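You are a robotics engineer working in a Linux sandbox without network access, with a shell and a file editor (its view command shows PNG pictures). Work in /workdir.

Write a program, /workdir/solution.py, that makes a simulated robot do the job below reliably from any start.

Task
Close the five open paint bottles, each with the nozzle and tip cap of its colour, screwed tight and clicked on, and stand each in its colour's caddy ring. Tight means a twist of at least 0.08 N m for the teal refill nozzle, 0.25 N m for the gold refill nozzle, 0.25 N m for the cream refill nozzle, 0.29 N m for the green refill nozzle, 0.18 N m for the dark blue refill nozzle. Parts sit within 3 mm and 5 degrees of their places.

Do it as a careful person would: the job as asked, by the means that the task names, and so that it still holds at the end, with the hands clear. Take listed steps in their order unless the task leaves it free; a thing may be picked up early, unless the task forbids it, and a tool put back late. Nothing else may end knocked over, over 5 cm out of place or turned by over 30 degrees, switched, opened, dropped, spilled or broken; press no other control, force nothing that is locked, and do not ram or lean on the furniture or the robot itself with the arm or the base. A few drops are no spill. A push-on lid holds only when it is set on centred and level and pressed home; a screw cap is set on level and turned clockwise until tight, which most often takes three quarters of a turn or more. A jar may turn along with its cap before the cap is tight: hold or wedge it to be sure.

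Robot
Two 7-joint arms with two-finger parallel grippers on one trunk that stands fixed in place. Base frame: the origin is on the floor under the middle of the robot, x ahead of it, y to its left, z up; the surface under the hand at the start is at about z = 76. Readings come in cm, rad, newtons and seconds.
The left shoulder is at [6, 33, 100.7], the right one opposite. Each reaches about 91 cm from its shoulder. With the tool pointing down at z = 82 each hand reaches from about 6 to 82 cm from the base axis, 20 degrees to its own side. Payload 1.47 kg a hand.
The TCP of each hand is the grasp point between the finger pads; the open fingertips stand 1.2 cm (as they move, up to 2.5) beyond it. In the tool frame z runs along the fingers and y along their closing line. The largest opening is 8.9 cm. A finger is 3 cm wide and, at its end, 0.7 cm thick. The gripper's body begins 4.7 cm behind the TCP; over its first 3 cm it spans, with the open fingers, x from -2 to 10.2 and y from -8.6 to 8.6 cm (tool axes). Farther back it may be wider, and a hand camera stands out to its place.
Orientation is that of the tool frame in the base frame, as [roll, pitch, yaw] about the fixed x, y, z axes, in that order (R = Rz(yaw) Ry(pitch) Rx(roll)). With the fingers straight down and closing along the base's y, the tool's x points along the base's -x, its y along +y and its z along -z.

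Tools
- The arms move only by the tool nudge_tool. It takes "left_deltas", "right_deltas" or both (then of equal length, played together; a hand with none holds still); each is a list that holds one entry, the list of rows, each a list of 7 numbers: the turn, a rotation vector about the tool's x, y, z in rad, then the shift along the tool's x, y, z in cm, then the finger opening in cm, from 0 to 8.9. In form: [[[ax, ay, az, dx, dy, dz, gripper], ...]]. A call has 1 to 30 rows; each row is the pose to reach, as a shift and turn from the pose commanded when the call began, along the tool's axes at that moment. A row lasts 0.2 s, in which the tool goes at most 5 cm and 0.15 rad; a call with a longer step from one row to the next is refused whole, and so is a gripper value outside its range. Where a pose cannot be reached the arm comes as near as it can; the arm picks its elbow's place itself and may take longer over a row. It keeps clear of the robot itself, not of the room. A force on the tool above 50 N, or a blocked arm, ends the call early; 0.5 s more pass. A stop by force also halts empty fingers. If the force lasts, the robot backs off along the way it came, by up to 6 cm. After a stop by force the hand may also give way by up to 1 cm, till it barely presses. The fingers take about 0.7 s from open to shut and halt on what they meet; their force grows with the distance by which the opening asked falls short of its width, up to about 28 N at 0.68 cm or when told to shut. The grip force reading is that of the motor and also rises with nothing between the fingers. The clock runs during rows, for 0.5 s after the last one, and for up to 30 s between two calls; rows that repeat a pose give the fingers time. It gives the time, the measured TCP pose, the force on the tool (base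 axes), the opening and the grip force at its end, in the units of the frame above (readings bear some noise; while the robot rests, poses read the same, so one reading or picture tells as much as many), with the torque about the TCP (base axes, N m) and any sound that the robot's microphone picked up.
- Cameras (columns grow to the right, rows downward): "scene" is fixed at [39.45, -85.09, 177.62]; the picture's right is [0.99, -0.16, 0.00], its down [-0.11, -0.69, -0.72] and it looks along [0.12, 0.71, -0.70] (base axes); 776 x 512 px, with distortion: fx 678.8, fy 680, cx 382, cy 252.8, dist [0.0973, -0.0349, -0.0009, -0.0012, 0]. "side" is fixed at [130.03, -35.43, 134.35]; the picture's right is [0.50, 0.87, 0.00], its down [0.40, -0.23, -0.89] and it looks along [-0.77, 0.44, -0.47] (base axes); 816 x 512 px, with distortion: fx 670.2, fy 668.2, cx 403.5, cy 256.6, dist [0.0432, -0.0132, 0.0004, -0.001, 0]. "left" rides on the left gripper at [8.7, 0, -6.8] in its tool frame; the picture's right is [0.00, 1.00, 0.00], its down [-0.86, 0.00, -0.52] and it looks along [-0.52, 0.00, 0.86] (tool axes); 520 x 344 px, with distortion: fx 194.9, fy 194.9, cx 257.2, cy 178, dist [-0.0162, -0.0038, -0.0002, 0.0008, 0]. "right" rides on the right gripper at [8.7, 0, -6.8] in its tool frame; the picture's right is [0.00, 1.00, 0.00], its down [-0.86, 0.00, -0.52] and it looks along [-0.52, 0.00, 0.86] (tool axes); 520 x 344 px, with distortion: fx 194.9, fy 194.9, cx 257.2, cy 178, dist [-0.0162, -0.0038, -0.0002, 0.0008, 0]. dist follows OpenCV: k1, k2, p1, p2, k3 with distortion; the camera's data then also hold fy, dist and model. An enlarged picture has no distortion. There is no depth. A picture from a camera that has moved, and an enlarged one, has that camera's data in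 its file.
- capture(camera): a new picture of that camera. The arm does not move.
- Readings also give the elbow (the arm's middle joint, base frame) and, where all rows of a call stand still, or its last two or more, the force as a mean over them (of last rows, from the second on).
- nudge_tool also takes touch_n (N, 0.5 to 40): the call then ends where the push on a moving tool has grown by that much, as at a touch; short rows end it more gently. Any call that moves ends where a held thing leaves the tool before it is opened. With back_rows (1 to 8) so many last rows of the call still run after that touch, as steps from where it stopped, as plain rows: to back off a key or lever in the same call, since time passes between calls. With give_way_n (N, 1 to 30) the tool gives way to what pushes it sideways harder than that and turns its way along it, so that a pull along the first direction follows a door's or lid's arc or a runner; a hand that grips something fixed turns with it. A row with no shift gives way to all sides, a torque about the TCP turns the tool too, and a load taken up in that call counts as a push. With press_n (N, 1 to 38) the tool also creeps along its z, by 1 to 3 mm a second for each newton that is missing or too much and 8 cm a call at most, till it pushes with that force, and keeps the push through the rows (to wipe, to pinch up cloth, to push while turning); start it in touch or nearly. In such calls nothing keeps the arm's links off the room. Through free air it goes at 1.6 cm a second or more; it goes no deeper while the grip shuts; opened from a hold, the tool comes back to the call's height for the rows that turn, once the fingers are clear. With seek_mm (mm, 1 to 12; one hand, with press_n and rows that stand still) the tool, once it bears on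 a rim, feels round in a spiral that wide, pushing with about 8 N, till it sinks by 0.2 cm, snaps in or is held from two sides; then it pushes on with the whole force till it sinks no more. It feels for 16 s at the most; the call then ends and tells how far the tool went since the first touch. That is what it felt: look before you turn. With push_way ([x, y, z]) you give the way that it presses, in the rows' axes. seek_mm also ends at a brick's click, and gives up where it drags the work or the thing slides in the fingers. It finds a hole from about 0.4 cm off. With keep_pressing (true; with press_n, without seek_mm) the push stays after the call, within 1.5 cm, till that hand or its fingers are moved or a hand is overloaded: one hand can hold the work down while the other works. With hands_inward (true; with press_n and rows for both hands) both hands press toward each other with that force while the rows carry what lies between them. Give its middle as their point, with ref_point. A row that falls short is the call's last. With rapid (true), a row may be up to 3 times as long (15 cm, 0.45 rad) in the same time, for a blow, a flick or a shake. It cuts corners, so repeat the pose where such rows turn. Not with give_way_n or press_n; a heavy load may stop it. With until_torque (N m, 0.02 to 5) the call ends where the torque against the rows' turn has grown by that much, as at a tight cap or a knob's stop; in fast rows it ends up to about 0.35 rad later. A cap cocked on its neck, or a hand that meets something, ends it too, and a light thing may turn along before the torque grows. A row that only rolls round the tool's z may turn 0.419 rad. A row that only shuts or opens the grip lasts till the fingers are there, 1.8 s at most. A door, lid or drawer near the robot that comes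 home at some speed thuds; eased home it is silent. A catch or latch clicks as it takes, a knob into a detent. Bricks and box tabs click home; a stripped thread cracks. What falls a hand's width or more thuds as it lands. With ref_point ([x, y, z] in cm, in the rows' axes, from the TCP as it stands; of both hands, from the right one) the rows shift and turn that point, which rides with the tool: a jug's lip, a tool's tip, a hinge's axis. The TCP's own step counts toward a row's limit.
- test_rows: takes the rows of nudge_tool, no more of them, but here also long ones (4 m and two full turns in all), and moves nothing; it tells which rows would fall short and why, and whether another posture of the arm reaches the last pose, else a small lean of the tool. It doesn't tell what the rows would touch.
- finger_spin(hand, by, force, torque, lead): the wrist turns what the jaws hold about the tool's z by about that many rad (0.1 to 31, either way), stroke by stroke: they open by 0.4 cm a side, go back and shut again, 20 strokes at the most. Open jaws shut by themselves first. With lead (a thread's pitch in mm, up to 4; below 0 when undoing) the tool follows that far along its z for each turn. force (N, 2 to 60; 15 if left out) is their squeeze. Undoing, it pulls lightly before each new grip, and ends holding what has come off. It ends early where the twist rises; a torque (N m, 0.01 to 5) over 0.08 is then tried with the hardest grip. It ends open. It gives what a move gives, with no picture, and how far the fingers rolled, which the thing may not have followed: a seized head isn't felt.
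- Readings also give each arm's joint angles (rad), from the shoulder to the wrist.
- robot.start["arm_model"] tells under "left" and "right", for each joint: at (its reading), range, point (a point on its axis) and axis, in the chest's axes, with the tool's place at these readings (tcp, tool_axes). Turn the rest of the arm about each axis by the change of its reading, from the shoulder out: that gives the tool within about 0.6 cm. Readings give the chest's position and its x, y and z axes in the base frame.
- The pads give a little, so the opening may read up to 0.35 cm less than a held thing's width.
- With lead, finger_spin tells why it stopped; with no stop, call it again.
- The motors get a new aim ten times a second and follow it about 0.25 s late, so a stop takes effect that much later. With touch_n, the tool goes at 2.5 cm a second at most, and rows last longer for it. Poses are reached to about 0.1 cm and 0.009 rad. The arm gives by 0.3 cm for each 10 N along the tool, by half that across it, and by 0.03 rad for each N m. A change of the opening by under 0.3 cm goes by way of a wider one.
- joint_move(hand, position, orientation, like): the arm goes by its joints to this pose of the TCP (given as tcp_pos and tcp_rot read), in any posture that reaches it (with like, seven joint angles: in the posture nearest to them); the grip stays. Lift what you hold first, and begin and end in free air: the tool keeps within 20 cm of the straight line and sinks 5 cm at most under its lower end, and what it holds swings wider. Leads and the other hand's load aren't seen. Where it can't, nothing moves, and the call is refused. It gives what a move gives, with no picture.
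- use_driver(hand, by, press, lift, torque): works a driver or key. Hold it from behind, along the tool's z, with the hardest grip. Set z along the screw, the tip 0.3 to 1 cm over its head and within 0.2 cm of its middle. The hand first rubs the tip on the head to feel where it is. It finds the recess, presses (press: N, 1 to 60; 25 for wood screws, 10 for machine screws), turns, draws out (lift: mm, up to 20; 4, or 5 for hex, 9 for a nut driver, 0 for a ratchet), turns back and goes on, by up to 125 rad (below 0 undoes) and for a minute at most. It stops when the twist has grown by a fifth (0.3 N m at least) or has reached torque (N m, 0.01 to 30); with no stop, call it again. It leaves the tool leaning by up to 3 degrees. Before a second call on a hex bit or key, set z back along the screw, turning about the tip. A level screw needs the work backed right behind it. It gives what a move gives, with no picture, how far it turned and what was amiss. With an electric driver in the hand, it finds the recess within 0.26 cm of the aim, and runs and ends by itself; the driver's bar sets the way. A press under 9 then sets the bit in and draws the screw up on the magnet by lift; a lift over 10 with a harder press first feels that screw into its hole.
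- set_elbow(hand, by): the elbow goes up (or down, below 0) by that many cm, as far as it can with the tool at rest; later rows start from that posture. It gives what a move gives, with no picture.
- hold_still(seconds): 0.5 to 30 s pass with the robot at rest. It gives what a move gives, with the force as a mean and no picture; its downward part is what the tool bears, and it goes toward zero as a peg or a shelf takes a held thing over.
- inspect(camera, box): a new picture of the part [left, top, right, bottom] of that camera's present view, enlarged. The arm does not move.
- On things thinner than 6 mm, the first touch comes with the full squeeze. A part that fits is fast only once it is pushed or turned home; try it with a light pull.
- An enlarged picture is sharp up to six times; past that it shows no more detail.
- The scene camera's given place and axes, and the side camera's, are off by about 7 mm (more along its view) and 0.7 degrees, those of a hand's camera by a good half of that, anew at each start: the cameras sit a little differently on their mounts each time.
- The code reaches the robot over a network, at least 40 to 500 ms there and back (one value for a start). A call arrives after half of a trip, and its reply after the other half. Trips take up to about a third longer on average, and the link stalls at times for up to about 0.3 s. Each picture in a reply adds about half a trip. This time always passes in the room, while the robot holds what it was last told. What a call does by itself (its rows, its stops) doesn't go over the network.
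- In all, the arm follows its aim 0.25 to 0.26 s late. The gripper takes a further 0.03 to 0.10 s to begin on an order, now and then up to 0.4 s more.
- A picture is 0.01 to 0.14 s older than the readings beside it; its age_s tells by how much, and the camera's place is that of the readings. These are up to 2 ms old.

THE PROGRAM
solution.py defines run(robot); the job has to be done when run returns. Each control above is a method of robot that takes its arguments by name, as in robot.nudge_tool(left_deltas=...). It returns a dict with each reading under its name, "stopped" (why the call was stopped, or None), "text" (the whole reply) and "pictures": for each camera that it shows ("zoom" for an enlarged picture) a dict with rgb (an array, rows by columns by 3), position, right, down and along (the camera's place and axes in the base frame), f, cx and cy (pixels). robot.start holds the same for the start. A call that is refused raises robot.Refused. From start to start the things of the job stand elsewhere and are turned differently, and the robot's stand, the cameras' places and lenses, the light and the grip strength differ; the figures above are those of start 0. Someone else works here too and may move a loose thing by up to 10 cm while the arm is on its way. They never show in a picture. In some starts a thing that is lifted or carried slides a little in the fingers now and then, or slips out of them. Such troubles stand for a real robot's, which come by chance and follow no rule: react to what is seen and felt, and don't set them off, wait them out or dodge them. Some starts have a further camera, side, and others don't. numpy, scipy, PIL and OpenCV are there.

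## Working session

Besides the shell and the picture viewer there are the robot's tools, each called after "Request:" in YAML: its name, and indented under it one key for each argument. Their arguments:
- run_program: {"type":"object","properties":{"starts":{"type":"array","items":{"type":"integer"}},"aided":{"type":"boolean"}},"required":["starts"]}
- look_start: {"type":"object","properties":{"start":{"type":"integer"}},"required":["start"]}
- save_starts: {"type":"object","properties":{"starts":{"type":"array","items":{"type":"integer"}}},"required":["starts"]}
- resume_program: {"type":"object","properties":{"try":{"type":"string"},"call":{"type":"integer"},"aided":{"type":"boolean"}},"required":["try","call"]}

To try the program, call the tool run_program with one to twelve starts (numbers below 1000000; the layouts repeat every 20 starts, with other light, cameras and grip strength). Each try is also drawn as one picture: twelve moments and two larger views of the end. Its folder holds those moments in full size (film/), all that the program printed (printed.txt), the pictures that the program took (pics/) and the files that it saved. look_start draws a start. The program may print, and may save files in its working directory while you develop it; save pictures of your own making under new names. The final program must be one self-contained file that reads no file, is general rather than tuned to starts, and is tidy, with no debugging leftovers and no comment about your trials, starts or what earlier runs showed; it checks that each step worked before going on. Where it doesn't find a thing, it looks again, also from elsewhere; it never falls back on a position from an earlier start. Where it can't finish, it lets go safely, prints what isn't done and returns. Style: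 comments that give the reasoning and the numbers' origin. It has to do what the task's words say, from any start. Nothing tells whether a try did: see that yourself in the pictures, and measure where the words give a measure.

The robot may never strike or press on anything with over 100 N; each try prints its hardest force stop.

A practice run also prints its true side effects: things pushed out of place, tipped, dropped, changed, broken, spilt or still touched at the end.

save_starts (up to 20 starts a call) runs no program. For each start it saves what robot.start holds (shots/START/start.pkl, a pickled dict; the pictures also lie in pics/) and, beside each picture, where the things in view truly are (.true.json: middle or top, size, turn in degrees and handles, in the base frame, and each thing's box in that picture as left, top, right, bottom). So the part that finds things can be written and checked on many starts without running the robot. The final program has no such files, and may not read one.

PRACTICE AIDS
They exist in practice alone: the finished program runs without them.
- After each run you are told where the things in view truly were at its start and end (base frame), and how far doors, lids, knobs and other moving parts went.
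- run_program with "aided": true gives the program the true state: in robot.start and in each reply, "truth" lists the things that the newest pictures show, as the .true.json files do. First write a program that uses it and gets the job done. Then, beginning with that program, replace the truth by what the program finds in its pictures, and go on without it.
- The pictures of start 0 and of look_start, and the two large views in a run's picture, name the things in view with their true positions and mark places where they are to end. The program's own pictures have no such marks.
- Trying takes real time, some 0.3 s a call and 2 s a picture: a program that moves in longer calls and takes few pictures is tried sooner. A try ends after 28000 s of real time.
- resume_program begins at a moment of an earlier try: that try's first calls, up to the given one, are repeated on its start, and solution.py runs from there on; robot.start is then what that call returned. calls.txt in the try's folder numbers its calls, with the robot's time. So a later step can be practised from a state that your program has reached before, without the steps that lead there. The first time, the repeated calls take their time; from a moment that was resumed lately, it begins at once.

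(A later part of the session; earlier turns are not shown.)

```bash
cd /workdir; cat src/60_plan*
```

```text
# ---------------------------------------------------------------- planning

# For each part: the radius where the pads touch, the stretch of the axis they may touch, the heights
# tried for their lowest corner, and how much wider than the part the fingers open.
GRIPS = {'bottle': (2.14, (.3, 9.3), (2.5, 4, 5.5, 7), 2.6),
         'nozzle': (1.28, (.05, 1.35), (-.2, .25, .6), 1.7),
         'cap': (.61, (.05, 2), (.5, .8, 1.2), 1.7)}
LEANS, FINE_LEANS = np.radians([0, 15, 30, 45, 60, 75, 90, 100, 120, 135, 150]), np.radians(np.arange(0, 163, 6))
STANDOFF, MARGIN = 8., .25
# Easy grasps cost 1.5 to 3; above this, a finger or a joint has little to spare.
AWKWARD = 4
# The pole in the robot's middle and the columns that its arms stand on.
TRUNK = [upright_box([0, 0], 0, 12, 14, 0, 200)] + [upright_box([6, y], 0, 13, 13, 0, 106) for y in (33, -33)]


def other_hand(hand):
    return HANDS[hand == 'left']


def padded(gap, margin=MARGIN):
    """The gripper's spheres, with a margin for errors; the pads, whose size is best known, need less."""
    balls = gripper_balls(gap)
    balls[:, 3] += margin * np.where(np.arange(len(balls)) < PAD_BALLS, .4, 1)
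    return balls


def pad_corners(*gaps):
    return np.array([(x, y * (gap / 2 + .35), fingertip(gap) - z, .1)
                     for gap in gaps for x in (-1.6, 1.6) for y in (-1, 1) for z in (0, 4)])


def tightness(floor, rest):
    """The cost of little room; inf where there is none."""
    return np.where((floor > 0) & (rest > 0), .03 / (np.abs(floor) + .1) + .4 / (np.abs(rest) + .2), np.inf)


def aim(R, held, goal):
    """The tool pose nearest to R that brings a thing, given in the tool frame, to the pose of `goal`."""
    R = swing(R @ held.axis, goal.axis) @ R
    return goal.foot - R @ held.foot, R


class Sweep:
    """The obstacle that a gripper is while it points down and turns about its axis."""

    def __init__(self, tcp, gap):
        balls = gripper_balls(gap)
        self.tcp, self.section = tcp, Balls(np.c_[norm(balls[:, :2]), 0 * balls[:, 0], -balls[:, 2], balls[:, 3]])

    def bounds(self):
        return self.tcp + 9 * UP, 15.

    def distance(self, X):
        X = X - self.tcp
        return self.section.distance(np.c_[norm(X[:, :2]), 0 * X[:, 0], X[:, 2]])


class Grips:
    """Ways for a thing to lie between the pads: its foot and axis in the tool frame, and their worth."""

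    def __init__(self, thing, kind, leans, lows=None, cramped=False):
        radius, band, usual, spare = GRIPS[kind]
        self.width, self.opening, base = 2 * radius, 2 * radius + (1.2 if cramped else spare), thing.parts[kind]
        tip, enough = fingertip(self.width), .25 + .4 * radius
        lows = [low for low in lows or usual if low > 0 or not base]
        if thing.tilt > 30 and not base:
            # What lies can be gripped from its foot end too, with the pads reaching past the foot.
            lows += list(np.arange(-4.2, min(lows), enough * 7 / len(leans)))
        lean, low, aside = (a.ravel() for a in np.meshgrid(np.unique([leans, -leans]), lows, np.arange(-3, 3, enough / 4)))
        axis = np.c_[np.sin(lean), 0 * lean, -np.cos(lean)]
        lowest = np.min(axis @ pad_corners(self.width)[:, :3].T, 1)
        foot = axis * (lowest - low - base)[:, None] + np.cross([0, -1, 0], axis) * aside[:, None]
        # A grip is worth more the longer the line of contact is and the farther inside the pad it lies.
        X = foot[:, None] + axis[:, None] * (base + np.linspace(*band, 30))[:, None]
        inset = np.minimum(1.6 - np.abs(X[..., 0]), 2 - np.abs(X[..., 2] - tip + 2))
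        worth = np.clip(inset / enough, 0, 1).mean(1) * np.ptp(band) / min(np.ptp(band), 2.6)
        keep = np.flatnonzero(worth > (.15 if cramped else .22))
        balls = padded(self.opening)
        keep = keep[np.all(thing.copy(foot[keep, None], axis[keep, None]).distance(balls[:, :3]) > balls[:, 3], 1)]
        self.foot, self.axis, self.lean, self.low = foot[keep], axis[keep], lean[keep], low[keep]
        # A camera that looks along the part's axis sees neither its tilt nor what lies under it.
        glancing = ramp(norm(np.cross(unit(X[keep, 15] - CAMERA_AT), self.axis)), .5, .25)
        # A cap's foot should stick out to be seen, and a bottle held by its collar has little room to slide.
        drawback = ramp(self.low, .8, .2) if kind == 'cap' else .4 * (kind != thing.kind)
        self.cost = 1.5 * (1 - np.minimum(worth[keep], 1)) + .05 * np.abs(X[keep, :, 0]).min(1) + .5 * glancing + drawback

    def select(self, index):
        for name in ('foot', 'axis', 'lean', 'low', 'cost'):
            setattr(self, name, getattr(self, name)[index])

    def thin_out(self, usable):
        """Keep the best usable grip for each lean and height."""
        chosen = {}
        for i in np.argsort(np.where(usable, self.cost, np.inf))[:usable.sum()]:
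            chosen.setdefault((self.lean[i], self.low[i]), i)
        self.select(list(chosen.values()))


def tool_poses(foot, axis, thing):
    """For things that lie so in the tool frame: the tool's poses, all round `thing`'s axis."""
    level = np.cross(UP, thing.axis) + [0, 1e-4, 0]
    R = frame(thing.axis, level) @ rotation(UP * TURNS[:, None]) @ inverse(frame(axis, [0, 1, 0]))[..., None, :, :]
    return thing.foot - apply(R, foot[..., None, :]), R


class Grasp:
    """A hand, the thing's pose in its frame, and the tool's axes and the arm's posture at the thing."""

    def __init__(self, cost, hand, held, grips, R, q):
        self.cost, self.hand, self.held, self.R, self.q = cost, hand, held, R, q
        self.width, self.opening = grips.width, grips.opening


def ease(pickups):
    """The cost of the easiest of the ways to lift a thing."""
    return min([99] + [cost.min() for _, _, hands in pickups for cost, _ in hands.values()])


def best_first(grasps):
    return sorted((grasp for grasp in grasps if np.isfinite(grasp.cost)), key=lambda grasp: grasp.cost)


class Planner:
    """Chooses grasps, places and paths that are in reach and keep clear of everything known."""

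    def __init__(self, body, world):
        self.body, self.world = body, world
        # Chance costs up to this size keep a second attempt from repeating the first.
        self.variety, self.chance = 0., np.random.default_rng(0)

    def arm_room(self, hand, q, without=(), extra=()):
        """The room round the arm's links, and between the hand and the rest of the robot."""
        arm = self.body.arms[hand]
        balls = arm_balls(arm, q)
        outer = carried(np.array([[0, 0, -2, 5.], [9.3, 0, -8.1, 2.5], [0, 0, -10, 6]]), *arm.forward(q)[:2])
        apart = norm(outer[..., None, :3] - balls[..., None, 5:, :3]) - outer[..., None, 3] - balls[..., None, 5:, 3]
        outer = np.concatenate([outer, balls[..., :5, :]], -2)
        trunk = np.min([box.distance(outer[..., :3]) - outer[..., 3] for box in TRUNK], (0, -1))
        return np.min([*self.world.room(balls, without, extra), trunk, apart.min((-1, -2))], 0) - .8

    def reach(self, hand, p, R, cost, without=(), extra=(), hover=None):
        """Add the strain of the best posture to the cost of each pose; also gives the postures.
        `hover` is the shift to where the hand comes from, which has to be in reach as well."""
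        arm = self.body.arms[hand]
        # The wrist, 27 cm behind the TCP, gets no farther than 76 cm from the shoulder.
        some = np.isfinite(cost) & (norm(p - 27 * R[..., 2] - arm.shoulder) < 76)
        total, postures = np.full(cost.shape, np.inf), np.zeros(cost.shape + (7,))
        if some.any():
            q, strain = arm.postures(p[some], R[some])
            found = np.isfinite(strain)
            if found.any():
                strain[found] += tightness(9, self.arm_room(hand, q[found], without, extra))
            total[some], postures[some] = cost[some] + strain.min(1), q[np.arange(len(q)), strain.argmin(1)]
            if hover is not None:
                q, reached = arm.follow(postures[some], (p + hover)[some][:, None], R[some][:, None])
                total[some] += np.where(reached, arm.stretch(q[:, 0]), np.inf)
        return total + self.variety * self.chance.random(total.shape), postures

    def fits(self, balls, p, R, without):
        """Whether these spheres of the tool are free at each pose; it must not point upward."""
        fit = (R[..., 2, 2] < .3) & (p[..., 2] + np.min(R[..., 2, :] @ balls[:, :3].T - balls[:, 3], -1) > TABLE)
        fit[fit] = np.minimum(*self.world.room(carried(balls, p[fit], R[fit]), without)) > 0
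        return fit

    def access(self, p, R, width, opening, lift, without, extra=(), margin=MARGIN):
        """The cost of gripping at these poses: coming in open along the tool's axis, and lifting."""
        cost, some = np.full(p.shape[:-1], np.inf), self.fits(pad_corners(width, opening), p, R, without)
        if some.any():
            p, R = p[some][:, None], R[some][:, None]
            P = np.concatenate([p - np.outer([0, .2, .5, 1], STANDOFF) * R[..., 2], p + lift * UP], 1)
            floor, rest = self.world.room(carried(padded(opening, margin), P, R), without, extra)
            # A steep tool is stiffer toward the table and keeps the wrist away from other things.
            cost[some] = tightness(floor.min(1), rest.min(1)) + .25 * np.arccos(-R[:, 0, 2, 2].clip(-1, 1)) ** 2
        return cost

    def pickups(self, thing, extra=()):
        """The ways to lift a thing. For each part that can be gripped: the grips, the tool's axes for
        each grip and each turn round the thing, and for each hand the costs and postures of these.
        Where none is easy, more grips are tried, with a slim margin and hardly any room to rise."""
        found = []
        for leans, lift, margin in ((LEANS, 1.2, MARGIN), (FINE_LEANS, .3, .08)):
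            cramped = margin < MARGIN
            for kind in [kind for kind in thing.parts if kind == thing.kind or kind == 'nozzle']:
                grips = Grips(thing, kind, leans, cramped=cramped)
                size, poses = (grips.width, grips.opening), tool_poses(grips.foot, grips.axis, thing)
                fit = self.fits(pad_corners(*size), *poses, [thing])
                if cramped:
                    fit[fit] = self.fits(padded(grips.opening, margin + .1), *(a[fit] for a in poses), [thing])
                grips.thin_out(fit.any(1))
                if len(grips.cost):
                    p, R = tool_poses(grips.foot, grips.axis, thing)
                    cost = grips.cost[:, None] + self.access(p, R, *size, lift, [thing], extra, margin) + .5 * cramped
                    found.append((grips, R, {hand: self.reach(hand, p, R, cost, [thing], extra, -STANDOFF * R[..., 2])
                                             for hand in HANDS}))
            if ease(found) < AWKWARD - 1:
                break
        return found

    def grasps(self, thing, goal, lift, pickups=None):
        """Grasps with which one hand can both take a thing and bring it to the goal, best first."""
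        found = []
        for grips, R, hands in self.pickups(thing) if pickups is None else pickups:
            index = np.flatnonzero(np.any([np.isfinite(cost).any(1) for cost, _ in hands.values()], 0))
            if not len(index):
                continue
            poses = tool_poses(grips.foot[index], grips.axis[index], goal)
            access = self.access(*poses, grips.width, grips.opening, lift, [thing])
            for hand, (start, q0) in hands.items():
                start, q0 = start[index], q0[index]
                end = np.where(np.isfinite(start).any(1, keepdims=True), access, np.inf)
                end, q1 = self.reach(hand, *poses, end, [thing], hover=lift * UP)
                # Postures that are close together make for a short and simple carry.
                apart = norm((q0[:, :, None] - q1[:, None]) * [1, 1, 1, 1, 1, 1, .5])
                cost = start + np.min(end[:, None] + .3 * apart, 2)
                for i, j in zip(*np.unravel_index(np.argsort(cost, None)[:12], cost.shape)):
                    k = index[i]
                    found.append(Grasp(cost[i, j], hand, thing.copy(grips.foot[k], grips.axis[k]), grips, R[k, j], q0[i, j]))
        return best_first(found)

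    def deliveries(self, hand, goal, lift, opening):
        """Tool poses and postures that bring what the hand holds to the goal, best first."""
        held = self.body.load[hand]
        p, R = tool_poses(held.foot, held.axis, goal)
        cost, q = self.reach(hand, p, R, self.access(p, R, self.body.gap(hand), opening, lift, ()), hover=lift * UP)
        cost += .3 * norm((q - self.body.posture(hand)) * [1, 1, 1, 1, 1, 1, .5])
        return [(p[i], R[i], q[i]) for i in np.argsort(cost)[:np.isfinite(cost).sum()]]

    def vises(self, bottle, without):
        """Grasps that hold a standing bottle by its side while the other hand turns above it, best first.
        Each has `turner`, the other arm's tool axes and posture."""
        found, grips = [], Grips(bottle, 'bottle', np.radians([45, 52, 60, 68, 78, 84, 90]), (1.5, 2.2, 2.9, 3.6, 4.3, 5, 6))
        grips.thin_out(grips.cost < 1)
        sweep = Sweep(bottle.at(13.8), 4.3)
        # There is little room between the table and the turning hand, and it is the same all round.
        balls = carried(padded(grips.opening), *(pose[:, 0] for pose in tool_poses(grips.foot, grips.axis, bottle)))
        room = np.minimum(sweep.distance(balls[..., :3].reshape(-1, 3)).reshape(balls.shape[:2]), balls[..., 2] - bottle.foot[2])
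        grips.select(np.argsort(grips.cost + tightness(9, np.min(room - balls[..., 3], 1)))[:10])
        p, R = tool_poses(grips.foot, grips.axis, bottle)
        above = tool_axes(TURNS, 0.)
        cost = tightness(9, self.world.room(carried(padded(4.), bottle.at(14.) + 0 * above[:, 0], above), without)[1].min())
        access = cost + self.access(p, R, grips.width, grips.opening, 0, without, [sweep])
        for hand in HANDS:
            turner = other_hand(hand)
            strain, q = self.reach(turner, bottle.at(20.) + 0 * above[:, 0], above, np.zeros(len(above)), without)
            k = np.argmin(strain + np.abs(q[:, 6] + .6 * self.body.arms[turner].side))
            if np.isfinite(strain[k]):
                arm = Balls(arm_balls(self.body.arms[turner], q[k]) + [0, 0, -3, 3])
                cost, postures = self.reach(hand, p, R, access + strain[k] + grips.cost[:, None], without, [sweep, arm])
                for i, j in zip(*np.unravel_index(np.argsort(cost, None)[:8], cost.shape)):
                    found.append(Grasp(cost[i, j], hand, bottle.copy(grips.foot[i], grips.axis[i]), grips,
                                       R[i, j], postures[i, j]))
                    found[-1].turner = above[k], q[k]
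        return best_first(found)

    def free_spots(self, thing, near, yaw=None):
        """Poses on the mat with room all round, standing or lying toward `yaw`; best first and 6 cm apart."""
        world, pose = self.world, self.world.resting(thing, self.world.mat.middle, yaw)[-1]
        X = np.stack(np.meshgrid(np.arange(34, 70), np.arange(-35, 36), world.mat.top), -1).reshape(-1, 3)
        ends = X[:, None] + np.outer([-.5, 0, .5], pose.axis * [1, 1, 0] * thing.height)
        edge = np.min([world.mat.inset(ends)] + [-box.inset(ends) for box in world.floors if box is not world.mat], (0, 2))
        # Low things are less in the way than bottles.
        room = np.min([other.distance(ends + 2 * UP) + 3 * (other.height < 5) for other in world.loose([thing])], (0, 2))
        free = (edge > 3.5) & (room > 6.5)
        X = X[free][np.argsort((.2 * norm(X[:, :2] - near) - np.minimum(room, 12))[free])]
        spots = []
        while len(X) and len(spots) < 3:
            spots.append(world.resting(thing, X[0], yaw)[-1])
            X = X[norm(X - X[0]) > 6]
        return spots

    def obstacles(self, hand):
        """The other arm as it stands, with what it carries."""
        other = other_hand(hand)
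        gripper, arm = self.body.balls(other)
        return [Balls(gripper), Balls(arm + [0, 0, 0, 1])] + ([self.body.held(other)] if self.body.load[other] else [])

    def lookouts(self, hand, X):
        """Tool poses and postures from which the hand's camera sees the points X well, best first."""
        centre, obstacles = X.mean(0), self.obstacles(hand)
        yaw, dip, distance, roll, off = (a.ravel() for a in np.meshgrid(
            TURNS, np.radians([5, 15, 30, 45]), [24, 32], [0, np.pi], np.radians([0, 25])))
        # The camera sees freely from along the tool's axis to some 35 degrees toward the fingers.
        R = tool_axes(yaw, np.pi / 2 - dip + off * np.cos(roll), roll)
        eye = centre - distance[:, None] * (heading(yaw) * np.cos(dip)[:, None] - UP * np.sin(dip)[:, None])
        p = eye - R @ CAMERA_AT
        gripper, arm = self.body.balls(other_hand(hand))
        blocking = np.r_[gripper, arm, self.world.balls()]
        blocking = blocking[np.all(cdist(blocking[:, :3], X) > blocking[:, 3:], 1)]
        unseen = hidden(eye, X, blocking)
        for wall in self.world.walls + self.body.pads(other_hand(hand)):
            unseen |= wall.hides(eye[:, None], X)
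        # The working hand's own camera gives no depth, and hardly shows a tilt in the plane of its pads.
        (tcp, axes), sides = self.body.pose(other_hand(hand)), unit(eye - centre)
        alike = 2 * (sides @ unit(tcp + axes @ CAMERA_AT - centre)) ** 2 - 1.5 * np.abs(sides @ axes[:, 1])
        balls = carried(padded(self.body.gap(hand)), p, R)
        low = np.maximum(TABLE + 17 - np.min(balls[..., 2] - balls[..., 3], -1), 0)
        cost = (6 * unseen.mean(1) + alike + distance / 20 + dip + low / 8
                + tightness(*(room - 2 for room in self.world.room(balls, (), obstacles))))
        cost, q = self.reach(hand, p, R, cost, (), obstacles)
        return [(p[i], R[i], q[i]) for i in np.argsort(cost)[:np.isfinite(cost).sum()]]

    def room_along(self, hand, q, P, R, without=()):
        """The room to spare at each pose, for the arm, the gripper and its load."""
        load, obstacles = self.body.load[hand], self.obstacles(hand)
        balls = np.r_[padded(self.body.gap(hand)), load.balls() if load else NO_BALLS]
        return np.min([*self.world.room(carried(balls, P, R), without, obstacles), self.arm_room(hand, q, without, obstacles)], 0)

    def route(self, hand, p1, R1, q1, ahead=None):
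        """Legs that take the hand to a pose from which it can go on through the poses `ahead`, or None.
        A leg is (p, R, long way round, None) for a straight move or (p, R, False, q) for a joint move.
        The hand goes up, across and down. A stretched arm has to draw in to rise, and the way
        in between two bottles of the caddy is from the front."""
        (p0, _), shoulder = self.body.pose(hand), self.body.arms[hand].shoulder
        pulls = [np.array([0 * UP, 10 * unit((shoulder - p) * [1, 1, 0]), [-8, 0, 0]]) for p in (p0, p1)]
        return (self.best_route(hand, p1, R1, q1, ahead, [0, 12, 18, 24, 30, 38], pulls[0][:2], pulls[1][:2])
                or self.best_route(hand, p1, R1, q1, ahead, [0, 15, 21, 27, 34], *pulls))

    def best_route(self, hand, p1, R1, q1, ahead, heights, pulls0, pulls1):
        """The best route among those at these heights, with these sideways shifts at its two ends."""
        arm, load = self.body.arms[hand], self.body.load[hand]
        (p0, R0), q0, axis = self.body.pose(hand), self.body.posture(hand), load.axis if load else UP
        ahead = ahead or (p1[None], R1[None])
        q1, reached = arm.follow(q1, p1[None], R1[None])
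        if not reached:
            return None
        q1 = q1[0]
        need = min(1.5, *(self.room_along(hand, np.array([q0, q1]), np.array([p0, p1]), np.array([R0, R1])) - .15))

        z, i, j, long = (a.ravel() for a in np.meshgrid(heights, range(len(pulls0)), range(len(pulls1)), [0, 1]))
        a, b = (p + UP * np.maximum(TABLE + z - p[2], 0)[:, None] + pull for p, pull in ((p0, pulls0[i]), (p1, pulls1[j])))
        Ra, Rb, few = np.tile(R0, (len(a), 1, 1)), np.tile(R1, (len(a), 1, 1)), np.linspace(0, 1, 6)[1:]
        rise, fall = between(p0 + 0 * a, Ra, a, Ra, few), between(b, Rb, p1 + 0 * b, Rb, few)
        across = between(a, Ra, b, Rb, np.linspace(0, 1, 21)[1:], axis, long)
        length = (norm(a - p0) + norm(b - a) + norm(p1 - b)) / 40 + .1 * (norm(a - p0) > 0) + .1 * (norm(p1 - b) > 0)

        def judge(q, P, R, ok):
            """Add the cost of little room and of the last posture to the ways that are still possible."""
            onward, goes = arm.follow(q[:, -1], *ahead)
            cost, ok = np.full(len(q), np.inf), ok & goes
            if ok.any():
                room = self.room_along(hand, q[ok], P[ok], R[ok])
                arm_room = self.arm_room(hand, onward[ok], (), self.obstacles(hand)).min(1)
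                cost[ok] = (arm.strain(q[ok, -1]) + arm.strain(onward[ok, -1]) + arm.stretch(q[ok]).max(1)
                            + np.mean(3 - room.clip(0, 3), 1) + np.where((room.min(1) > need) & (arm_room > -.3), 0, np.inf))
            return cost

        P, R = (np.concatenate(parts, 1) for parts in zip(rise, across, fall))
        q, ok = arm.follow(q0 + 0 * a[:, :1], P, R)
        straight = length + .5 * long + judge(q, P, R, ok)

        # A joint move is fast and its path is not known exactly, so it stays above the open bottles.
        q_rise, rises = arm.follow(q0 + 0 * a[:, :1], *rise)
        q_fall, falls = arm.follow(q1 + 0 * a[:, :1], *between(p1 + 0 * b, Rb, b, Rb, few))
        qa, qb = q_rise[:, -1], q_fall[:, -1]
        q = np.concatenate([q_rise, qa[:, None] + np.linspace(0, 1, 25)[:, None] * (qb - qa)[:, None],
                            q_fall[:, -2::-1], np.tile(q1, (len(a), 1, 1))], 1)
        P, R = arm.forward(q)[:2]
        outline = np.r_[gripper_balls(self.body.gap(hand)), load.balls() if load else NO_BALLS]
        bottom = np.min(carried(outline, P[:, 5:30], R[:, 5:30]) @ [0, 0, 1, -1], (1, 2))
        length += (norm(np.diff(P[:, 5:30], axis=1)).sum(1) - norm(b - a)) / 40
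        ok = rises & falls & (long == 0) & (bottom > TABLE + 15)
        jointed = length + (3 if load else .3) + judge(q, P, R, ok)

        cost = np.array([straight, jointed])
        by_joints, k = np.unravel_index(cost.argmin(), cost.shape)
        if np.isinf(cost.min()):
            return None
        return ([(a[k], R0, False, None)] * bool(norm(a[k] - p0) > .5)
                + [(b[k], R1, bool(long[k]), qb[k] if by_joints else None)]
                + [(p1, R1, False, None)] * bool(norm(b[k] - p1) > 0))

    def headroom(self, hand):
        """How far the hand can rise: from 3 mm up to 1.2 cm, which lifts a part over the mat's edge."""
        (p, R), lifts = self.body.pose(hand), np.linspace(0, 1.2, 5)
        room = self.world.room(carried(padded(self.body.gap(hand)), p + np.outer(lifts, UP), R))[1]
        return max(.3, lifts[np.minimum.accumulate(room) >= min(room[0], 0)].max())

    def way_out(self, hand):
        """The shift that takes the hand out of a tight place: back along its axis, or up, or between."""
        (p, R), q = self.body.pose(hand), self.body.posture(hand)
        ways = unit([-R[:, 2], UP, UP - R[:, 2], -R[:, 2] * [1, 1, 0] + .05 * UP])
        lengths = np.arange(0, 12.1, 1.5)
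        P, axes = p + ways[:, None] * lengths[:, None], np.tile(R, (len(ways), len(lengths), 1, 1))
        arm = self.body.arms[hand]
        path, _ = arm.follow(q + 0 * ways[:, :1], P, axes)
        room = self.room_along(hand, path, P, axes)
        reached = (norm(arm.forward(path)[0] - P) < .15) & (path[..., 3] > min(.5, q[3] - .01))
        safe = np.minimum.accumulate(np.where(reached, room, -9), 1)
        score = np.minimum(room, 2) - .03 * lengths + 8 * np.minimum(safe - min(room[0, 0], .2), 0)
        score[0] += .05
        i, j = np.unravel_index(score[:, 1:].argmax(), score[:, 1:].shape)
        return ways[i] * lengths[j + 1]
```

```bash
cd /workdir; cat src/70_job*
```

```text
# ---------------------------------------------------------------- the job

# The least twist in N m that counts as tight.
TIGHT = {'teal': .08, 'gold': .25, 'cream': .25, 'green': .29, 'dark blue': .18}
# A tight nozzle's foot stands this high over the bottle's.
SCREWED = 11.1
# Both arms work well here: one comes in from the side, the other from above.
WORK_SPOT, SPARE_SPOT = np.array([52, 10]), np.array([52, -15])
# How far (cm) off the middle each part still finds its way on or in, and the force that then feels it down.
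PLAY = {'nozzle': (.16, 3), 'cap': (.28, 3), 'bottle': (.3, 7)}
SETBACKS = 8


class Job:
    def __init__(self, robot):
        self.body, self.world = Body(robot), World()
        self.eyes, self.planner = Eyes(self.body, self.world), Planner(self.body, self.world)
        self.surveys = 0

    def travel(self, hand, p, R, q, ahead=None):
        """Take a hand to a pose; returns whether there was a way. Where the arm does not follow the
        plan, it is planned anew from where it has got to."""
        for _ in range(2):
            legs = self.planner.route(hand, p, R, q, ahead)
            try:
                for position, axes, long, posture in legs or []:
                    if posture is None:
                        self.body.slide(hand, position, axes, long)
                    else:
                        self.body.swing(hand, position, axes, posture)
                return legs is not None
            except NoWay:
                continue
        return False

    def park(self, hand):
        """Take an empty hand up beside its shoulder, out of the other's way."""
        arm = self.body.arms[hand]
        p, R = np.array([24., 44 * arm.side, TABLE + 36]), tool_axes(.3 * arm.side, 0.)
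        q, strain = arm.postures(p, R)
        q = q[strain.argmin()]
        if norm(self.body.pose(hand)[0] - p) > 2 and not (self.surveys and self.travel(hand, p, R, q)):
            now = self.body.pose(hand)[0]
            if now[2] < TABLE + 30:
                self.body.slide(hand, np.r_[now[:2] + .15 * (arm.shoulder - now)[:2], TABLE + 30], touch_n=8)
        if norm(self.body.posture(hand) - q) > .3:
            self.body.swing(hand, p, R, q)

    def survey(self):
        """Look over the whole table; each time from slightly different places."""
        views, triples = [], []
        for hand in HANDS:
            self.park(hand)
        for hand in HANDS:
            more = self.eyes.tour(hand, 2.5 * heading(2.4 * self.surveys) * (self.surveys > 0))
            views, triples = views + more[0], triples + more[1]
            self.park(hand)
        # Each find is checked from close by before it is touched, so later surveys may be less strict.
        self.eyes.locate(views, triples, max(.3, LIKELY - .05 * self.surveys))
        self.surveys += 1

    def watch(self, hand, X):
        """Bring the hand's camera to where it sees the points X; returns whether that could be done."""
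        return any(self.travel(hand, *lookout) for lookout in self.planner.lookouts(hand, X)[:8])

    def clasp(self, grasps, thing):
        """Close a hand on a thing with the first of the grasps that it can get to, and return that."""
        body = self.body
        for grasp in grasps[:12]:
            hand, (p, R) = grasp.hand, aim(grasp.R, grasp.held, thing)
            if abs(body.opening[hand] - grasp.opening) > .01:
                body.fingers(hand, grasp.opening)
            hover = p - STANDOFF * R[:, 2]
            if self.travel(hand, hover, R, grasp.q, between(hover, R, p, R, [.3, .6, 1])):
                break
        else:
            raise NoWay(f'there is no way to the {thing}')
        self.eyes.check(thing, hand)
        p, R = aim(R, grasp.held, thing)
        body.slide(hand, p - (STANDOFF - 1) * R[:, 2], R)
        self.close_in(hand, p, R, grasp.width, thing)
        return grasp

    def close_in(self, hand, p, R, width, thing):
        """Feel the way to a grasp, and shut the fingers on a part of that width."""
        body = self.body
        if body.slide(hand, p, R, step=.6, touch_n=4) and norm(body.pose(hand)[0] - p) > .6:
            raise Trouble(f'the fingers met something on their way to the {thing}')
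        body.fingers(hand, 0)
        # The pads give by up to 0.35 cm.
        if not -.45 < body.gap(hand) - width < .25:
            self.world.ghosts.append((thing, thing.middle))
            raise Trouble(f'the fingers did not close on the {thing}')

    def take(self, grasps, thing):
        """Pick a thing up and see how it lies in the fingers."""
        body = self.body
        grasp = self.clasp(grasps, thing)
        hand = grasp.hand
        p, R = body.pose(hand)
        thing.foot, thing.axis = (thing.foot - p) @ R * [1, 0, 1], unit(thing.axis @ R * [1, 0, 1])
        thing.hand, body.load[hand] = hand, thing
        thing.gripped = thing.copy()
        body.shift(hand, self.planner.headroom(hand) * UP, step=.4)
        self.back_out(hand)
        self.eyes.check(thing, hand)
        return grasp

    def back_out(self, hand):
        if self.body.shift(hand, self.planner.way_out(hand), step=.8, touch_n=8):
            raise Trouble(f'the {hand} hand caught on something')

    def let_go(self, hand, opening):
        """Open the fingers, and note where the load stands."""
        load = self.body.load[hand]
        if load:
            self.world.put(load, self.body.held(hand))
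            self.body.load[hand] = None
        self.body.fingers(hand, opening)

    def carry(self, hand, goal, height, opening):
        """Bring the load to `height` over its goal."""
        for p, R, q in self.planner.deliveries(hand, goal, height, opening)[:10]:
            if self.travel(hand, p + height * UP, R, q, between(p + height * UP, R, p, R, [.5, 1])):
                return
        raise NoWay(f'there is no way to carry the {goal} on')

    def lower(self, hand, depth, force, step=.12):
        """Go straight down till the push has grown by `force`; the default step gives 6 mm a second."""
        down = -self.body.pose(hand)[1][2]
        depths = np.linspace(0, depth, min(int(depth / step) + 2, 31))[1:]
        return self.body.rows(hand, np.outer(depths, np.r_[0, 0, 0, down]), touch_n=force)

    def set_down(self, hand, goal, opening):
        """Stand or lay the load on the mat under it. If it has slid in the fingers, it touches early or late."""
        body, thing = self.body, self.body.load[hand]
        self.eyes.check(thing, hand)
        p, R = aim(body.pose(hand)[1], thing, goal)
        if not (body.slide(hand, p + .8 * UP, R, step=.4, touch_n=4) or any(self.lower(hand, 2, 2.5) for _ in range(2))):
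            raise Trouble(f'the {thing} did not come down on the mat')
        self.let_go(hand, opening)
        self.world.put(thing, goal.copy(np.r_[thing.foot[:2], goal.foot[2]]))
        self.back_out(hand)
        self.eyes.check(thing, hand)

    def resting_places(self, thing, near):
        """Poses at free spots of the mat: upright ones first, then, for what lies, lying ones."""
        x, y, _ = thing.axis
        for yaw in [None] + [np.arctan2(y, x) + turn for turn in (0, 1, -1, np.pi) if thing.tilt > 30]:
            yield from self.planner.free_spots(thing, near, yaw)

    def shift(self, thing):
        """Move a thing to a free spot on the mat, upright if one grasp allows that."""
        pickups = self.planner.pickups(thing)
        for goal in self.resting_places(thing, WORK_SPOT if thing.kind == 'bottle' else SPARE_SPOT):
            grasps = self.planner.grasps(thing, goal, 2.5, pickups)
            if grasps and (goal.tilt > 1 or list(thing.parts) != ['bottle'] or self.planner.vises(goal, [thing])):
                grasp = self.take(grasps, thing)
                self.carry(grasp.hand, goal, 2.5, grasp.opening)
                self.set_down(grasp.hand, goal, grasp.opening)
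                return self.park(grasp.hand)
        self.world.ghosts.append((thing, thing.middle))
        raise NoWay(f'the {thing} cannot be moved')

    def stand(self, bottle):
        """Stand a bottle on the mat; one that lies awkwardly is first laid where there is room."""
        for _ in range(2):
            self.shift(bottle)
            if bottle.tilt < 1:
                return
        raise NoWay(f'the {bottle} cannot be stood up')

    def line_up(self, hand, cameras, miss):
        """Bring the load to 4 mm over its seat's rim, as the cameras see it, and aside by `miss`."""
        body, thing, views = self.body, self.body.load[hand], []
        depth = SEATS[thing.kind][1]
        for attempt in range(4):
            onto, goal = self.world.seat(thing)
            balls = np.r_[body.held(hand).balls(), onto.balls()]
            near = balls[norm(balls[:, :3] - goal.at(depth)) < (13 if thing.kind == 'bottle' else 7)]
            views = [self.eyes.zoom(camera, near) for camera in cameras] + views[:len(cameras)]
            self.eyes.measure([thing, onto], views)
            p, R = aim(body.commanded[hand][1], thing, self.world.seat(thing)[1])
            off = norm((p + miss - body.commanded[hand][0])[:2])
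            body.slide(hand, p + miss + (depth + .4) * UP, R, step=.5)
            if attempt and off < .15:
                break

    def insert(self, hand, cameras):
        """Lower the load on to its seat. While it lands on the rim, line it up again; from the
        third time on, the pictures are doubted and it is tried a little to each side."""
        body, thing = self.body, self.body.load[hand]
        depth, (play, force) = SEATS[thing.kind][1], PLAY[thing.kind]
        for miss in [0 * UP, 0 * UP, *play * heading(np.pi * np.array([0, 1, .5, 1.5]))]:
            self.line_up(hand, cameras, miss)
            if depth < 2 or not self.lower(hand, depth - .6, force, .25):
                self.lower(hand, min(depth, 1.6) + 1, force)
            height = body.held(hand).foot[2] - self.world.seat(thing)[1].foot[2]
            if height < .35:
                return
            body.shift(hand, (depth + 2 - height) * UP, step=.4)
        raise Trouble(f'the {thing} will not go on')

    def fit_on(self, thing):
        """Set a nozzle on its bottle, press a cap on its nozzle, or stand a bottle in its ring."""
        body, world = self.body, self.world
        (onto, goal), depth = world.seat(thing), SEATS[thing.kind][1]
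        grasps = self.planner.grasps(thing, goal, depth + 2)
        if not grasps:
            self.shift(thing)
            grasps = self.planner.grasps(thing, goal, depth + 2)
        grasp = self.take(grasps, thing)
        hand, other = grasp.hand, other_hand(grasp.hand)
        self.carry(hand, goal, depth + 2, grasp.opening)
        marks = np.r_[goal.at([depth - 1, depth]), body.held(hand).at([0., .4])]
        cameras = [hand] + [other] * self.watch(other, marks)
        self.insert(hand, cameras)
        snapped = thing.kind == 'cap' and self.press(hand, (9, 13))
        self.let_go(hand, grasp.opening)
        world.put(thing, world.seat(thing)[1])
        if snapped:
            world.join(onto, thing, SEATS['cap'][0])
        self.back_out(hand)
        if not snapped:
            self.eyes.check(thing, *cameras)
        for camera in cameras:
            self.park(camera)
        if not (snapped or world.seated(thing)):
            raise Trouble(f'the {thing} does not sit right')

    def press(self, hand, forces):
        """Push a cap down with these forces in turn; returns whether it is on. It is heard to snap on at
        about 10 N; one that bears twice that without a sound was on already."""
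        body, clicks = self.body, self.body.clicks
        for force in forces:
            # Arm and pads give by up to 0.9 mm for each newton.
            borne = self.lower(hand, .4 + .09 * force, force, .08)
            if body.clicks > clicks:
                break
        push = body.read(hand, 'contact_force')[2]
        if not borne and push > 3:
            body.shift(hand, .05 * push * UP, step=.2)
        return body.clicks > clicks or borne and force > 20

    def press_again(self, cap):
        """Press a cap that may sit loose on its nozzle, in a fresh grip. A bare nozzle can look much
        like a capped one, but the fingers tell: its tip is less than half as thick."""
        bottle, goal = self.world.seat(cap)
        self.world.put(cap, goal)
        grasp = self.clasp(self.planner.grasps(cap, cap, 0), cap)
        snapped = self.press(grasp.hand, (10, 15, 22))
        self.let_go(grasp.hand, grasp.opening)
        if not snapped:
            raise Trouble(f'the {cap} did not click on')
        self.world.join(bottle, cap, SEATS['cap'][0])
        self.back_out(grasp.hand)
        self.park(grasp.hand)

    def wind_back(self, hand):
        """Roll the wrist anticlockwise to 0.6 rad short of its end."""
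        self.body.roll(hand, self.body.arms[hand].side * self.body.posture(hand)[6] - 2.45, .35)

    def tighten(self, hand, least, zero):
        """Turn on in small steps; returns whether the twist got safely over `least`. Single readings
        scatter by up to 0.1 N m, and the pads slip at 0.4 to 0.55 N m, before the thread takes harm."""
        twists = []
        for _ in range(16):
            self.body.roll(hand, .05, .03)
            twists.append(abs(self.body.read(hand, 'torque')[2] - zero))
            if min(([0] + twists)[-2:]) > 1.15 * least + .08:
                return True
        return np.mean(twists[-8:]) > 1.1 * least

    def screw(self, bottle, nozzle):
        """One hand holds the bottle; the other turns the nozzle tight from above, stroke by stroke."""
        body, eyes = self.body, self.eyes
        vise = self.clasp(self.planner.vises(bottle, [bottle, nozzle]), bottle)
        hand, (R, q), width = other_hand(vise.hand), vise.turner, 2 * GRIPS['nozzle'][0]
        # The fingertips end 3 mm over the collar's lower edge.
        grip, hover = fingertip(width) + .3, 6 * UP
        body.fingers(hand, width + 1.7)
        p = nozzle.foot + grip * UP
        if not self.travel(hand, p + hover, R, q, between(p + hover, R, p, R, [.5, 1])):
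            raise Trouble(f'there is no way to the {nozzle}')

        def look_round(turn):
            views = [eyes.zoom(hand, nozzle.balls())]
            turn()
            views.append(eyes.zoom(hand, nozzle.balls()))
            eyes.measure([nozzle], views)
            if norm((nozzle.foot - bottle.foot)[:2]) < 1:
                self.world.put(bottle, self.world.anchored(bottle.copy(np.r_[nozzle.foot[:2], bottle.foot[2]])))

        look_round(lambda: self.wind_back(hand))
        if not self.world.seated(nozzle):
            raise Trouble(f'the {nozzle} does not sit level')
        R = body.pose(hand)[1]
        R, zero = swing(R[:, 2], -bottle.axis) @ R, body.read(hand, 'torque')[2]
        self.close_in(hand, nozzle.at(.7) + (grip - .7) * bottle.axis, R, width, nozzle)
        # From set on to tight takes about 9 rad; a stroke gives 5.
        for _ in range(6):
            stroke = min(2.3 + body.arms[hand].side * body.posture(hand)[6], 4.8)
            tight = body.roll(hand, stroke, .25, press_n=4, until_torque=.06) and self.tighten(hand, TIGHT[nozzle.colour], zero)
            body.fingers(hand, width + 1.1)
            if tight:
                break
            self.wind_back(hand)
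            body.fingers(hand, 0)
        else:
            raise Trouble(f'the {nozzle} does not get tight')
        body.shift(hand, hover)
        nozzle.foot = bottle.at(SCREWED)
        look_round(lambda: body.roll(hand, np.sign(body.arms[hand].side * body.posture(hand)[6]) * 2.2, .35))
        if norm(nozzle.foot - bottle.at(SCREWED)) > .3:
            raise Trouble(f'the {nozzle} is not screwed home')
        self.world.join(bottle, nozzle, SCREWED)
        self.park(hand)
        self.let_go(vise.hand, vise.opening)
        self.back_out(vise.hand)
        self.park(vise.hand)

    def do(self, colour):
        """Close one bottle and stand it in its ring, going on from wherever it has got to."""
        world = self.world
        bottle, nozzle, cap, ring = (world.things.get((kind, colour)) for kind in ('bottle', 'nozzle', 'cap', 'ring'))
        for thing in world.lost.intersection([bottle, nozzle, ring]):
            raise Trouble(f'the {thing} has not been found')
        if nozzle:
            if not world.seated(nozzle):
                vises = self.planner.vises(bottle, [bottle]) if world.steady(bottle) else []
                if not vises or vises[0].cost > AWKWARD:
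                    self.stand(bottle)
                self.fit_on(nozzle)
            self.screw(bottle, nozzle)
        if cap:
            if not (world.steady(bottle) or world.seated(cap)):
                self.stand(bottle)
            if not (cap in world.lost or world.seated(cap)):
                self.fit_on(cap)
            if 'cap' not in bottle.parts:
                self.press_again(cap)
        self.make_room(world.seat(bottle)[1])
        self.fit_on(bottle)

    def make_room(self, bottle):
        """Fetch out the parts that will be hard to get at once this bottle stands in its ring."""
        for thing in self.world.loose():
            if (thing.kind != 'ring' and thing.colour != bottle.colour and bottle.distance(thing.middle) < 20
                    and not self.world.seated(thing)):
                later = ease(self.planner.pickups(thing, [bottle]))
                if later > AWKWARD - 1 and later > ease(self.planner.pickups(thing)) + .5:
                    with suppress(NoWay):
                        self.shift(thing)
                    self.recover()

    def done(self, colour):
        bottle = self.world.things['bottle', colour]
        return len(bottle.parts) == 3 and self.world.seated(bottle)

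    def recover(self):
        """Put down what is carried, let go of what is held, and take both hands clear, the higher first."""
        body = self.body
        for hand in sorted(HANDS, key=lambda hand: (bool(body.load[hand]), -body.pose(hand)[0][2])):
            for step in (self.rescue, self.rescue, self.empty, self.withdraw):
                try:
                    step(hand)
                except Exception as trouble:
                    print(f'While clearing up, {trouble}.')

    def rescue(self, hand):
        """Put the load down at a free spot. If it has slid up between the fingers, these touch first."""
        body = self.body
        if not body.load[hand] or body.gap(hand) < .4:
            return
        opening = min(body.gap(hand) + 1.8, WIDE_OPEN)
        self.back_out(hand)
        self.eyes.check(body.load[hand], hand)
        goals = list(self.resting_places(body.held(hand), body.pose(hand)[0][:2]))
        for rise, goal in product((0, .7, 2.5), goals):
            try:
                self.carry(hand, goal.copy(goal.foot + rise * UP), 4, opening)
            except NoWay:
                continue
            return self.set_down(hand, goal, opening)

    def empty(self, hand):
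        """Open a shut hand. A load that is still in it is first lowered on to whatever is under it."""
        body, load = self.body, self.body.load[hand]
        with suppress(Trouble):
            while load and body.gap(hand) > .4 and body.pose(hand)[0][2] > TABLE + 2 and not self.lower(hand, 6, 3, .3):
                pass
        if load or not body.opening[hand]:
            self.let_go(hand, min(body.gap(hand) + 1.7, WIDE_OPEN))
        if load:
            self.world.lost.add(load)

    def withdraw(self, hand):
        if self.surveys and self.body.pose(hand)[0][2] < TABLE + 30:
            with suppress(Trouble):
                self.back_out(hand)
        self.park(hand)

    def review(self):
        """A last look along the caddy: each bottle that was stood in it must still be there."""
        bottles = [self.world.things['bottle', colour] for colour in filter(self.done, COLOURS)]
        marks = np.concatenate([bottle.at([7., 15.]) for bottle in bottles])
        for hand in HANDS if marks[:, 1].mean() > 0 else HANDS[::-1]:
            if self.watch(hand, marks):
                for bottle in bottles:
                    self.eyes.check(bottle, hand)
                return self.park(hand)

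    def work(self):
        """Do the colours one by one. After trouble, look again and go on, up to SETBACKS times a colour."""
        setbacks, stale = dict.fromkeys(COLOURS, 0), True
        while colours := [colour for colour in COLOURS if not self.done(colour) and setbacks[colour] < SETBACKS]:
            colour = colours[0]
            try:
                if stale:
                    self.survey()
                colour = min(colours, key=lambda colour: 40 * setbacks[colour] + self.effort(colour))
                self.planner.variety = min(.6 * setbacks[colour], 2)
                if not self.done(colour):
                    self.do(colour)
                if colours == [colour] and self.done(colour):
                    self.review()
                stale = False
            except Exception as trouble:
                print(f'{colour}: {trouble}.')
                setbacks[colour] += 1
                # A way that is blocked twice may be blocked by a phantom, which a new survey clears.
                stale = setbacks[colour] > 1 if isinstance(trouble, NoWay) else not isinstance(trouble, Reversed)
                self.recover()

    def effort(self, colour):
        """Bottles near the work spot go first, which clears the way for those behind them, and the
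        view for things that have not been found."""
        bottle = self.world.things['bottle', colour]
        missing = any(thing.colour == colour for thing in self.world.lost)
        return norm(bottle.foot[:2] - WORK_SPOT) - 50 * (len(bottle.parts) > 1) + 150 * missing


def run(robot):
    job = Job(robot)
    try:
        job.work()
    finally:
        job.recover()
        left = [colour for colour in COLOURS if not job.done(colour)]
        print('Not done: ' + ', '.join(left) + '.' if left else 'All five bottles are closed and in their rings.')
```

```bash
cd /workdir; cat dev/dbg.py; cat dev/tr.sh; ls runs | tail -15; ls runs/015_start316; grep -n "tighten" runs/015_start316/log.txt | head -30
```

```text
# ======== DEV ONLY: logging
import pickle, time, traceback, os
np.set_printoptions(precision=2, suppress=True, linewidth=200)
_LOG = open('log.txt', 'w'); _S = dict(n=0, t=0, truth={}, m=0, t0=time.time(), depth=0, job=None)
_TN = {'bottle': ' refill bottle', 'nozzle': ' refill nozzle', 'cap': ' tip cap'}
def _log(*a): print(' ' * _S['depth'] + ' '.join(map(str, a)), file=_LOG, flush=True)
_call = Body.call
def _dcall(self, name, **k):
    _S['n'] += 1
    if _S['n'] > _MAXCALLS: raise KeyboardInterrupt('too many calls')
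    try: r = _call(self, name, **k)
    except Trouble as e:
        _S['n'] -= 1; _log('REFUSED', name, e, k if name == 'joint_move' else '', self.posture(k.get('hand', 'left'))); raise
    for t in r.get('truth') or []: _S['truth'][t['name']] = dict(t, n=_S['n'])
    if name == 'inspect': return r
    _S['last'] = r
    h = k.get('hand') or ('left' if 'left_deltas' in k else 'right')
    rows = k.get(h + '_deltas'); opts = {a: b for a, b in k.items() if not a.endswith('deltas') and name == 'nudge_tool'}
    extra = [l for l in r['text'].split('\n') if l and not l.startswith(('left', 'right', 'chest', 't:', 'stopped'))]
    _log(f"#{_S['n']} t{r['t']:.0f} {name[:5]} {h[0]}", f'{len(rows[0])}r {np.array(rows[0][-1])}' if rows else '', opts or '', '->', np.array(r[h + '_tcp_pos']), 'F', r[h + '_contact_force'], 'T', r[h + '_torque'][2],
         'g', r[h + '_finger_gap'], 'q7', r[h + '_joint angles'][6], (r['stopped'] or '')[:90], ' | '.join(extra)[:260] if extra and ('reach' in r['text'] or 'heard' in r['text']) else '')
    return r
Body.call = _dcall
_rows = Body.rows
def _drows(self, hand, rows, **o):
    p, R = self.commanded[hand]; rows = np.asarray(rows, float); r = _rows(self, hand, rows, **o)
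    e = self.pose(hand)[0] - p - R @ rows[-1, 3:]
    if norm(e) > .22: _log('  #   off commanded', e)
    return r
Body.rows = _drows
def _err(thing, view=None):
    T = _S['truth'].get(thing.colour + _TN.get(thing.kind, '?'))
    if not T: return ''
    t = _S['job'].body.held(thing.hand) if thing.hand else thing
    return f"err {t.middle - T['centre']} tilt {t.tilt:.1f}/{T['tilt']} age {_S['n'] - T['n']}"
def _draw(view, things, others):
    im = view.rgb.copy(); eye = view.camera()[0]
    for t in things:
        t = view.place(t)[0]; X, a, b = t.contour(eye); ok = view.shows(X + .05 * a, others)
        for x, o, bb in zip(view.pixels(X), ok, b):
            if np.abs(x).max() < 5000: cv2.circle(im, tuple(np.int32(x + .5).tolist()), 1, ((255, 0, 255) if bb else (255, 0, 0)) if o else (0, 0, 255), -1)
    return cv2.resize(im, (520, 344))
def _pack(views):
    out = []
    for v in views:
        w = View.__new__(View); w.__dict__.update(v.__dict__); w.rgb = cv2.imencode('.jpg', v.rgb, [1, 96])[1]; out.append(_plain(w))
    return out
def _plain(o):
    if isinstance(o, (list, tuple)): return [_plain(a) for a in o]
    if isinstance(o, Thing): return dict(_c='Thing', **{k: _plain(v) for k, v in o.__dict__.items() if k != 'shape'})
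    if isinstance(o, (View, Box, PoseError, Balls)): return dict(_c=type(o).__name__, **{k: _plain(v) for k, v in o.__dict__.items()})
    return o
_measure = Eyes.measure
def _dmeasure(self, things, views, *a, **k):
    _S['m'] += 1; before = [t.copy() for t in things]; others = self.world.balls(things)
    rec = dict(n=_S['n'], things=_plain(list(things)), views=_pack(views), a=a, k=k, others=others, truth=dict(_S['truth']))
    try: return _measure(self, things, views, *a, **k)
    finally:
        for t, b in zip(things, before):
            _log(f"M{_S['m']} {t} moved {t.middle - b.middle} turn {np.degrees(norm(t.axis - b.axis)):.1f} rate", ' '.join('%.2f/%.1f' % rate(t, [v], others, [o for o in things if o is not t]) for v in views), _err(t))
        os.makedirs('m', exist_ok=True); rec['after'] = _plain([t.copy() for t in things]); pickle.dump(rec, open(f"m/{_S['m']:03d}.pkl", 'wb'))
        cv2.imwrite(f"m/{_S['m']:03d}.jpg", np.hstack([_draw(v, things, others) for v in views[:2]])[..., ::-1])
Eyes.measure = _dmeasure
def _world(w):
    return dict(things={k: _plain(t) for k, t in w.things.items()}, lost=[k for k, t in w.things.items() if t in w.lost], clutter=None if w.clutter is None else np.float16(w.clutter),
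                **{k: _plain(getattr(w, k)) for k in ('mat', 'strip', 'base', 'board', 'pegs', 'samples')})
_locate = Eyes.locate
def _dlocate(self, views, triples, least):
    t0 = time.process_time()
    pickle.dump(dict(views=_pack(views), triples=[_pack(t) for t in triples], world=_world(self.world), truth=dict(_S['truth'])), open(f"survey{_S['n']}.pkl", 'wb'))
    try: return _locate(self, views, triples, least)
    finally:
        w = self.world; _log('LOCATE cpu %.0f' % (time.process_time() - t0), 'mounts', [m.value * [1, 1, 1, 57, 57, 57] for m in self.mounts.values()])
        pickle.dump(dict(_world(w), mounts=[m.value for m in self.mounts.values()]), open(f"world{_S['n']}.pkl", 'wb'))
        for t in w.things.values():
            _log('  ', t, 'LOST' if t in w.lost else f'{t.foot} b {w.belief(t, w.best_views(views, t.middle, 10), t):.2f} ' + _err(t))
Eyes.locate = _dlocate
def _wrap(cls, name):
    f = getattr(cls, name)
    def g(self, *a, **k):
        _log(f'> {name}', *[x for x in a if isinstance(x, (str, Thing, int, float))], '(%.0f)' % (time.time() - _S['t0'])); _S['depth'] += 1
        try:
            r = f(self, *a, **k)
            if isinstance(r, Grasp): _log('grasp', r.hand, 'cost %.1f lean %.0f dip %.0f h %.1f' % (r.cost, np.degrees(np.arctan2(r.held.axis[0], -r.held.axis[2])), np.degrees(np.arccos(-r.R[2, 2].clip(-1, 1))), -r.held.foot @ r.held.axis))
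            return r
        except Exception as e:
            if not hasattr(e, 'seen'): e.seen = 1; _log('TROUBLE', e if isinstance(e, Trouble) else traceback.format_exc())
            raise
        finally: _S['depth'] -= 1
    setattr(cls, name, g)
for _n in 'review examine insert make_room press_again park survey watch clasp take back_out let_go carry set_down shift line_up fit_on press tighten screw do recover rescue'.split():
    if hasattr(Job, _n): _wrap(Job, _n)
_init = Job.__init__
def _dinit(self, robot):
    _init(self, robot); _S['job'] = self
Job.__init__ = _dinit
if _MAXTROUBLE:
    _recover = Job.recover
    def _drecover(self):
        _S['rec'] = _S.get('rec', 0) + 1
        if _S['rec'] > _MAXTROUBLE: raise KeyboardInterrupt('too much trouble')
        return _recover(self)
    Job.recover = _drecover
_run = run
def run(robot):
    try: _run(robot)
    except KeyboardInterrupt as e: print('ABORT', e)
    except Exception: _log(traceback.format_exc()); print(traceback.format_exc()[-600:])
    print('calls', _S['n'], 'real %.0f' % (time.time() - _S['t0']), 'cpu %.0f' % time.process_time())
#!/bin/bash
# dev/tr.sh RUN N [before] : the lines before the Nth TROUBLE
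f=/workdir/runs/$1/log.txt; n=$(grep -n TROUBLE $f | sed -n "$2p" | cut -d: -f1); b=${3:-25}
sed -n "$((n-b>0?n-b:1)),$((n+${4:-0}))p" $f | sed 's/array//g; s/  */ /g; s/\[ /[/g; s/ \]/]/g; s/nudge //; s/\([^0-9]\)0\.\([0-9]\)/\1.\2/g; s/stopped in row [0-9]* ([a-z ]*): the force on the tool changed.*/TOUCH/' | cut -c1-${W:-200}
014_start212
014_start214
014_start215
015_start301
015_start302
015_start303
015_start304
015_start307
015_start308
015_start310
015_start312
015_start313
015_start316
015_start317
015_start318
calls.txt
film
film.png
log.txt
m
pics
printed.txt
solution.py
survey183.pkl
survey643.pkl
survey84.pkl
survey894.pkl
world183.pkl
world643.pkl
world84.pkl
world894.pkl
259:  > tighten right 0.08 0.0 (1092)
476:  > tighten left 0.25 -0.03 (1737)
685:  > tighten left 0.18 0.04 (2308)
877:  > tighten left 0.25 0.0 (2946)
1150:  > tighten left 0.29 0.02 (3652)
1285:  > tighten left 0.18 -0.04 (3907)
```

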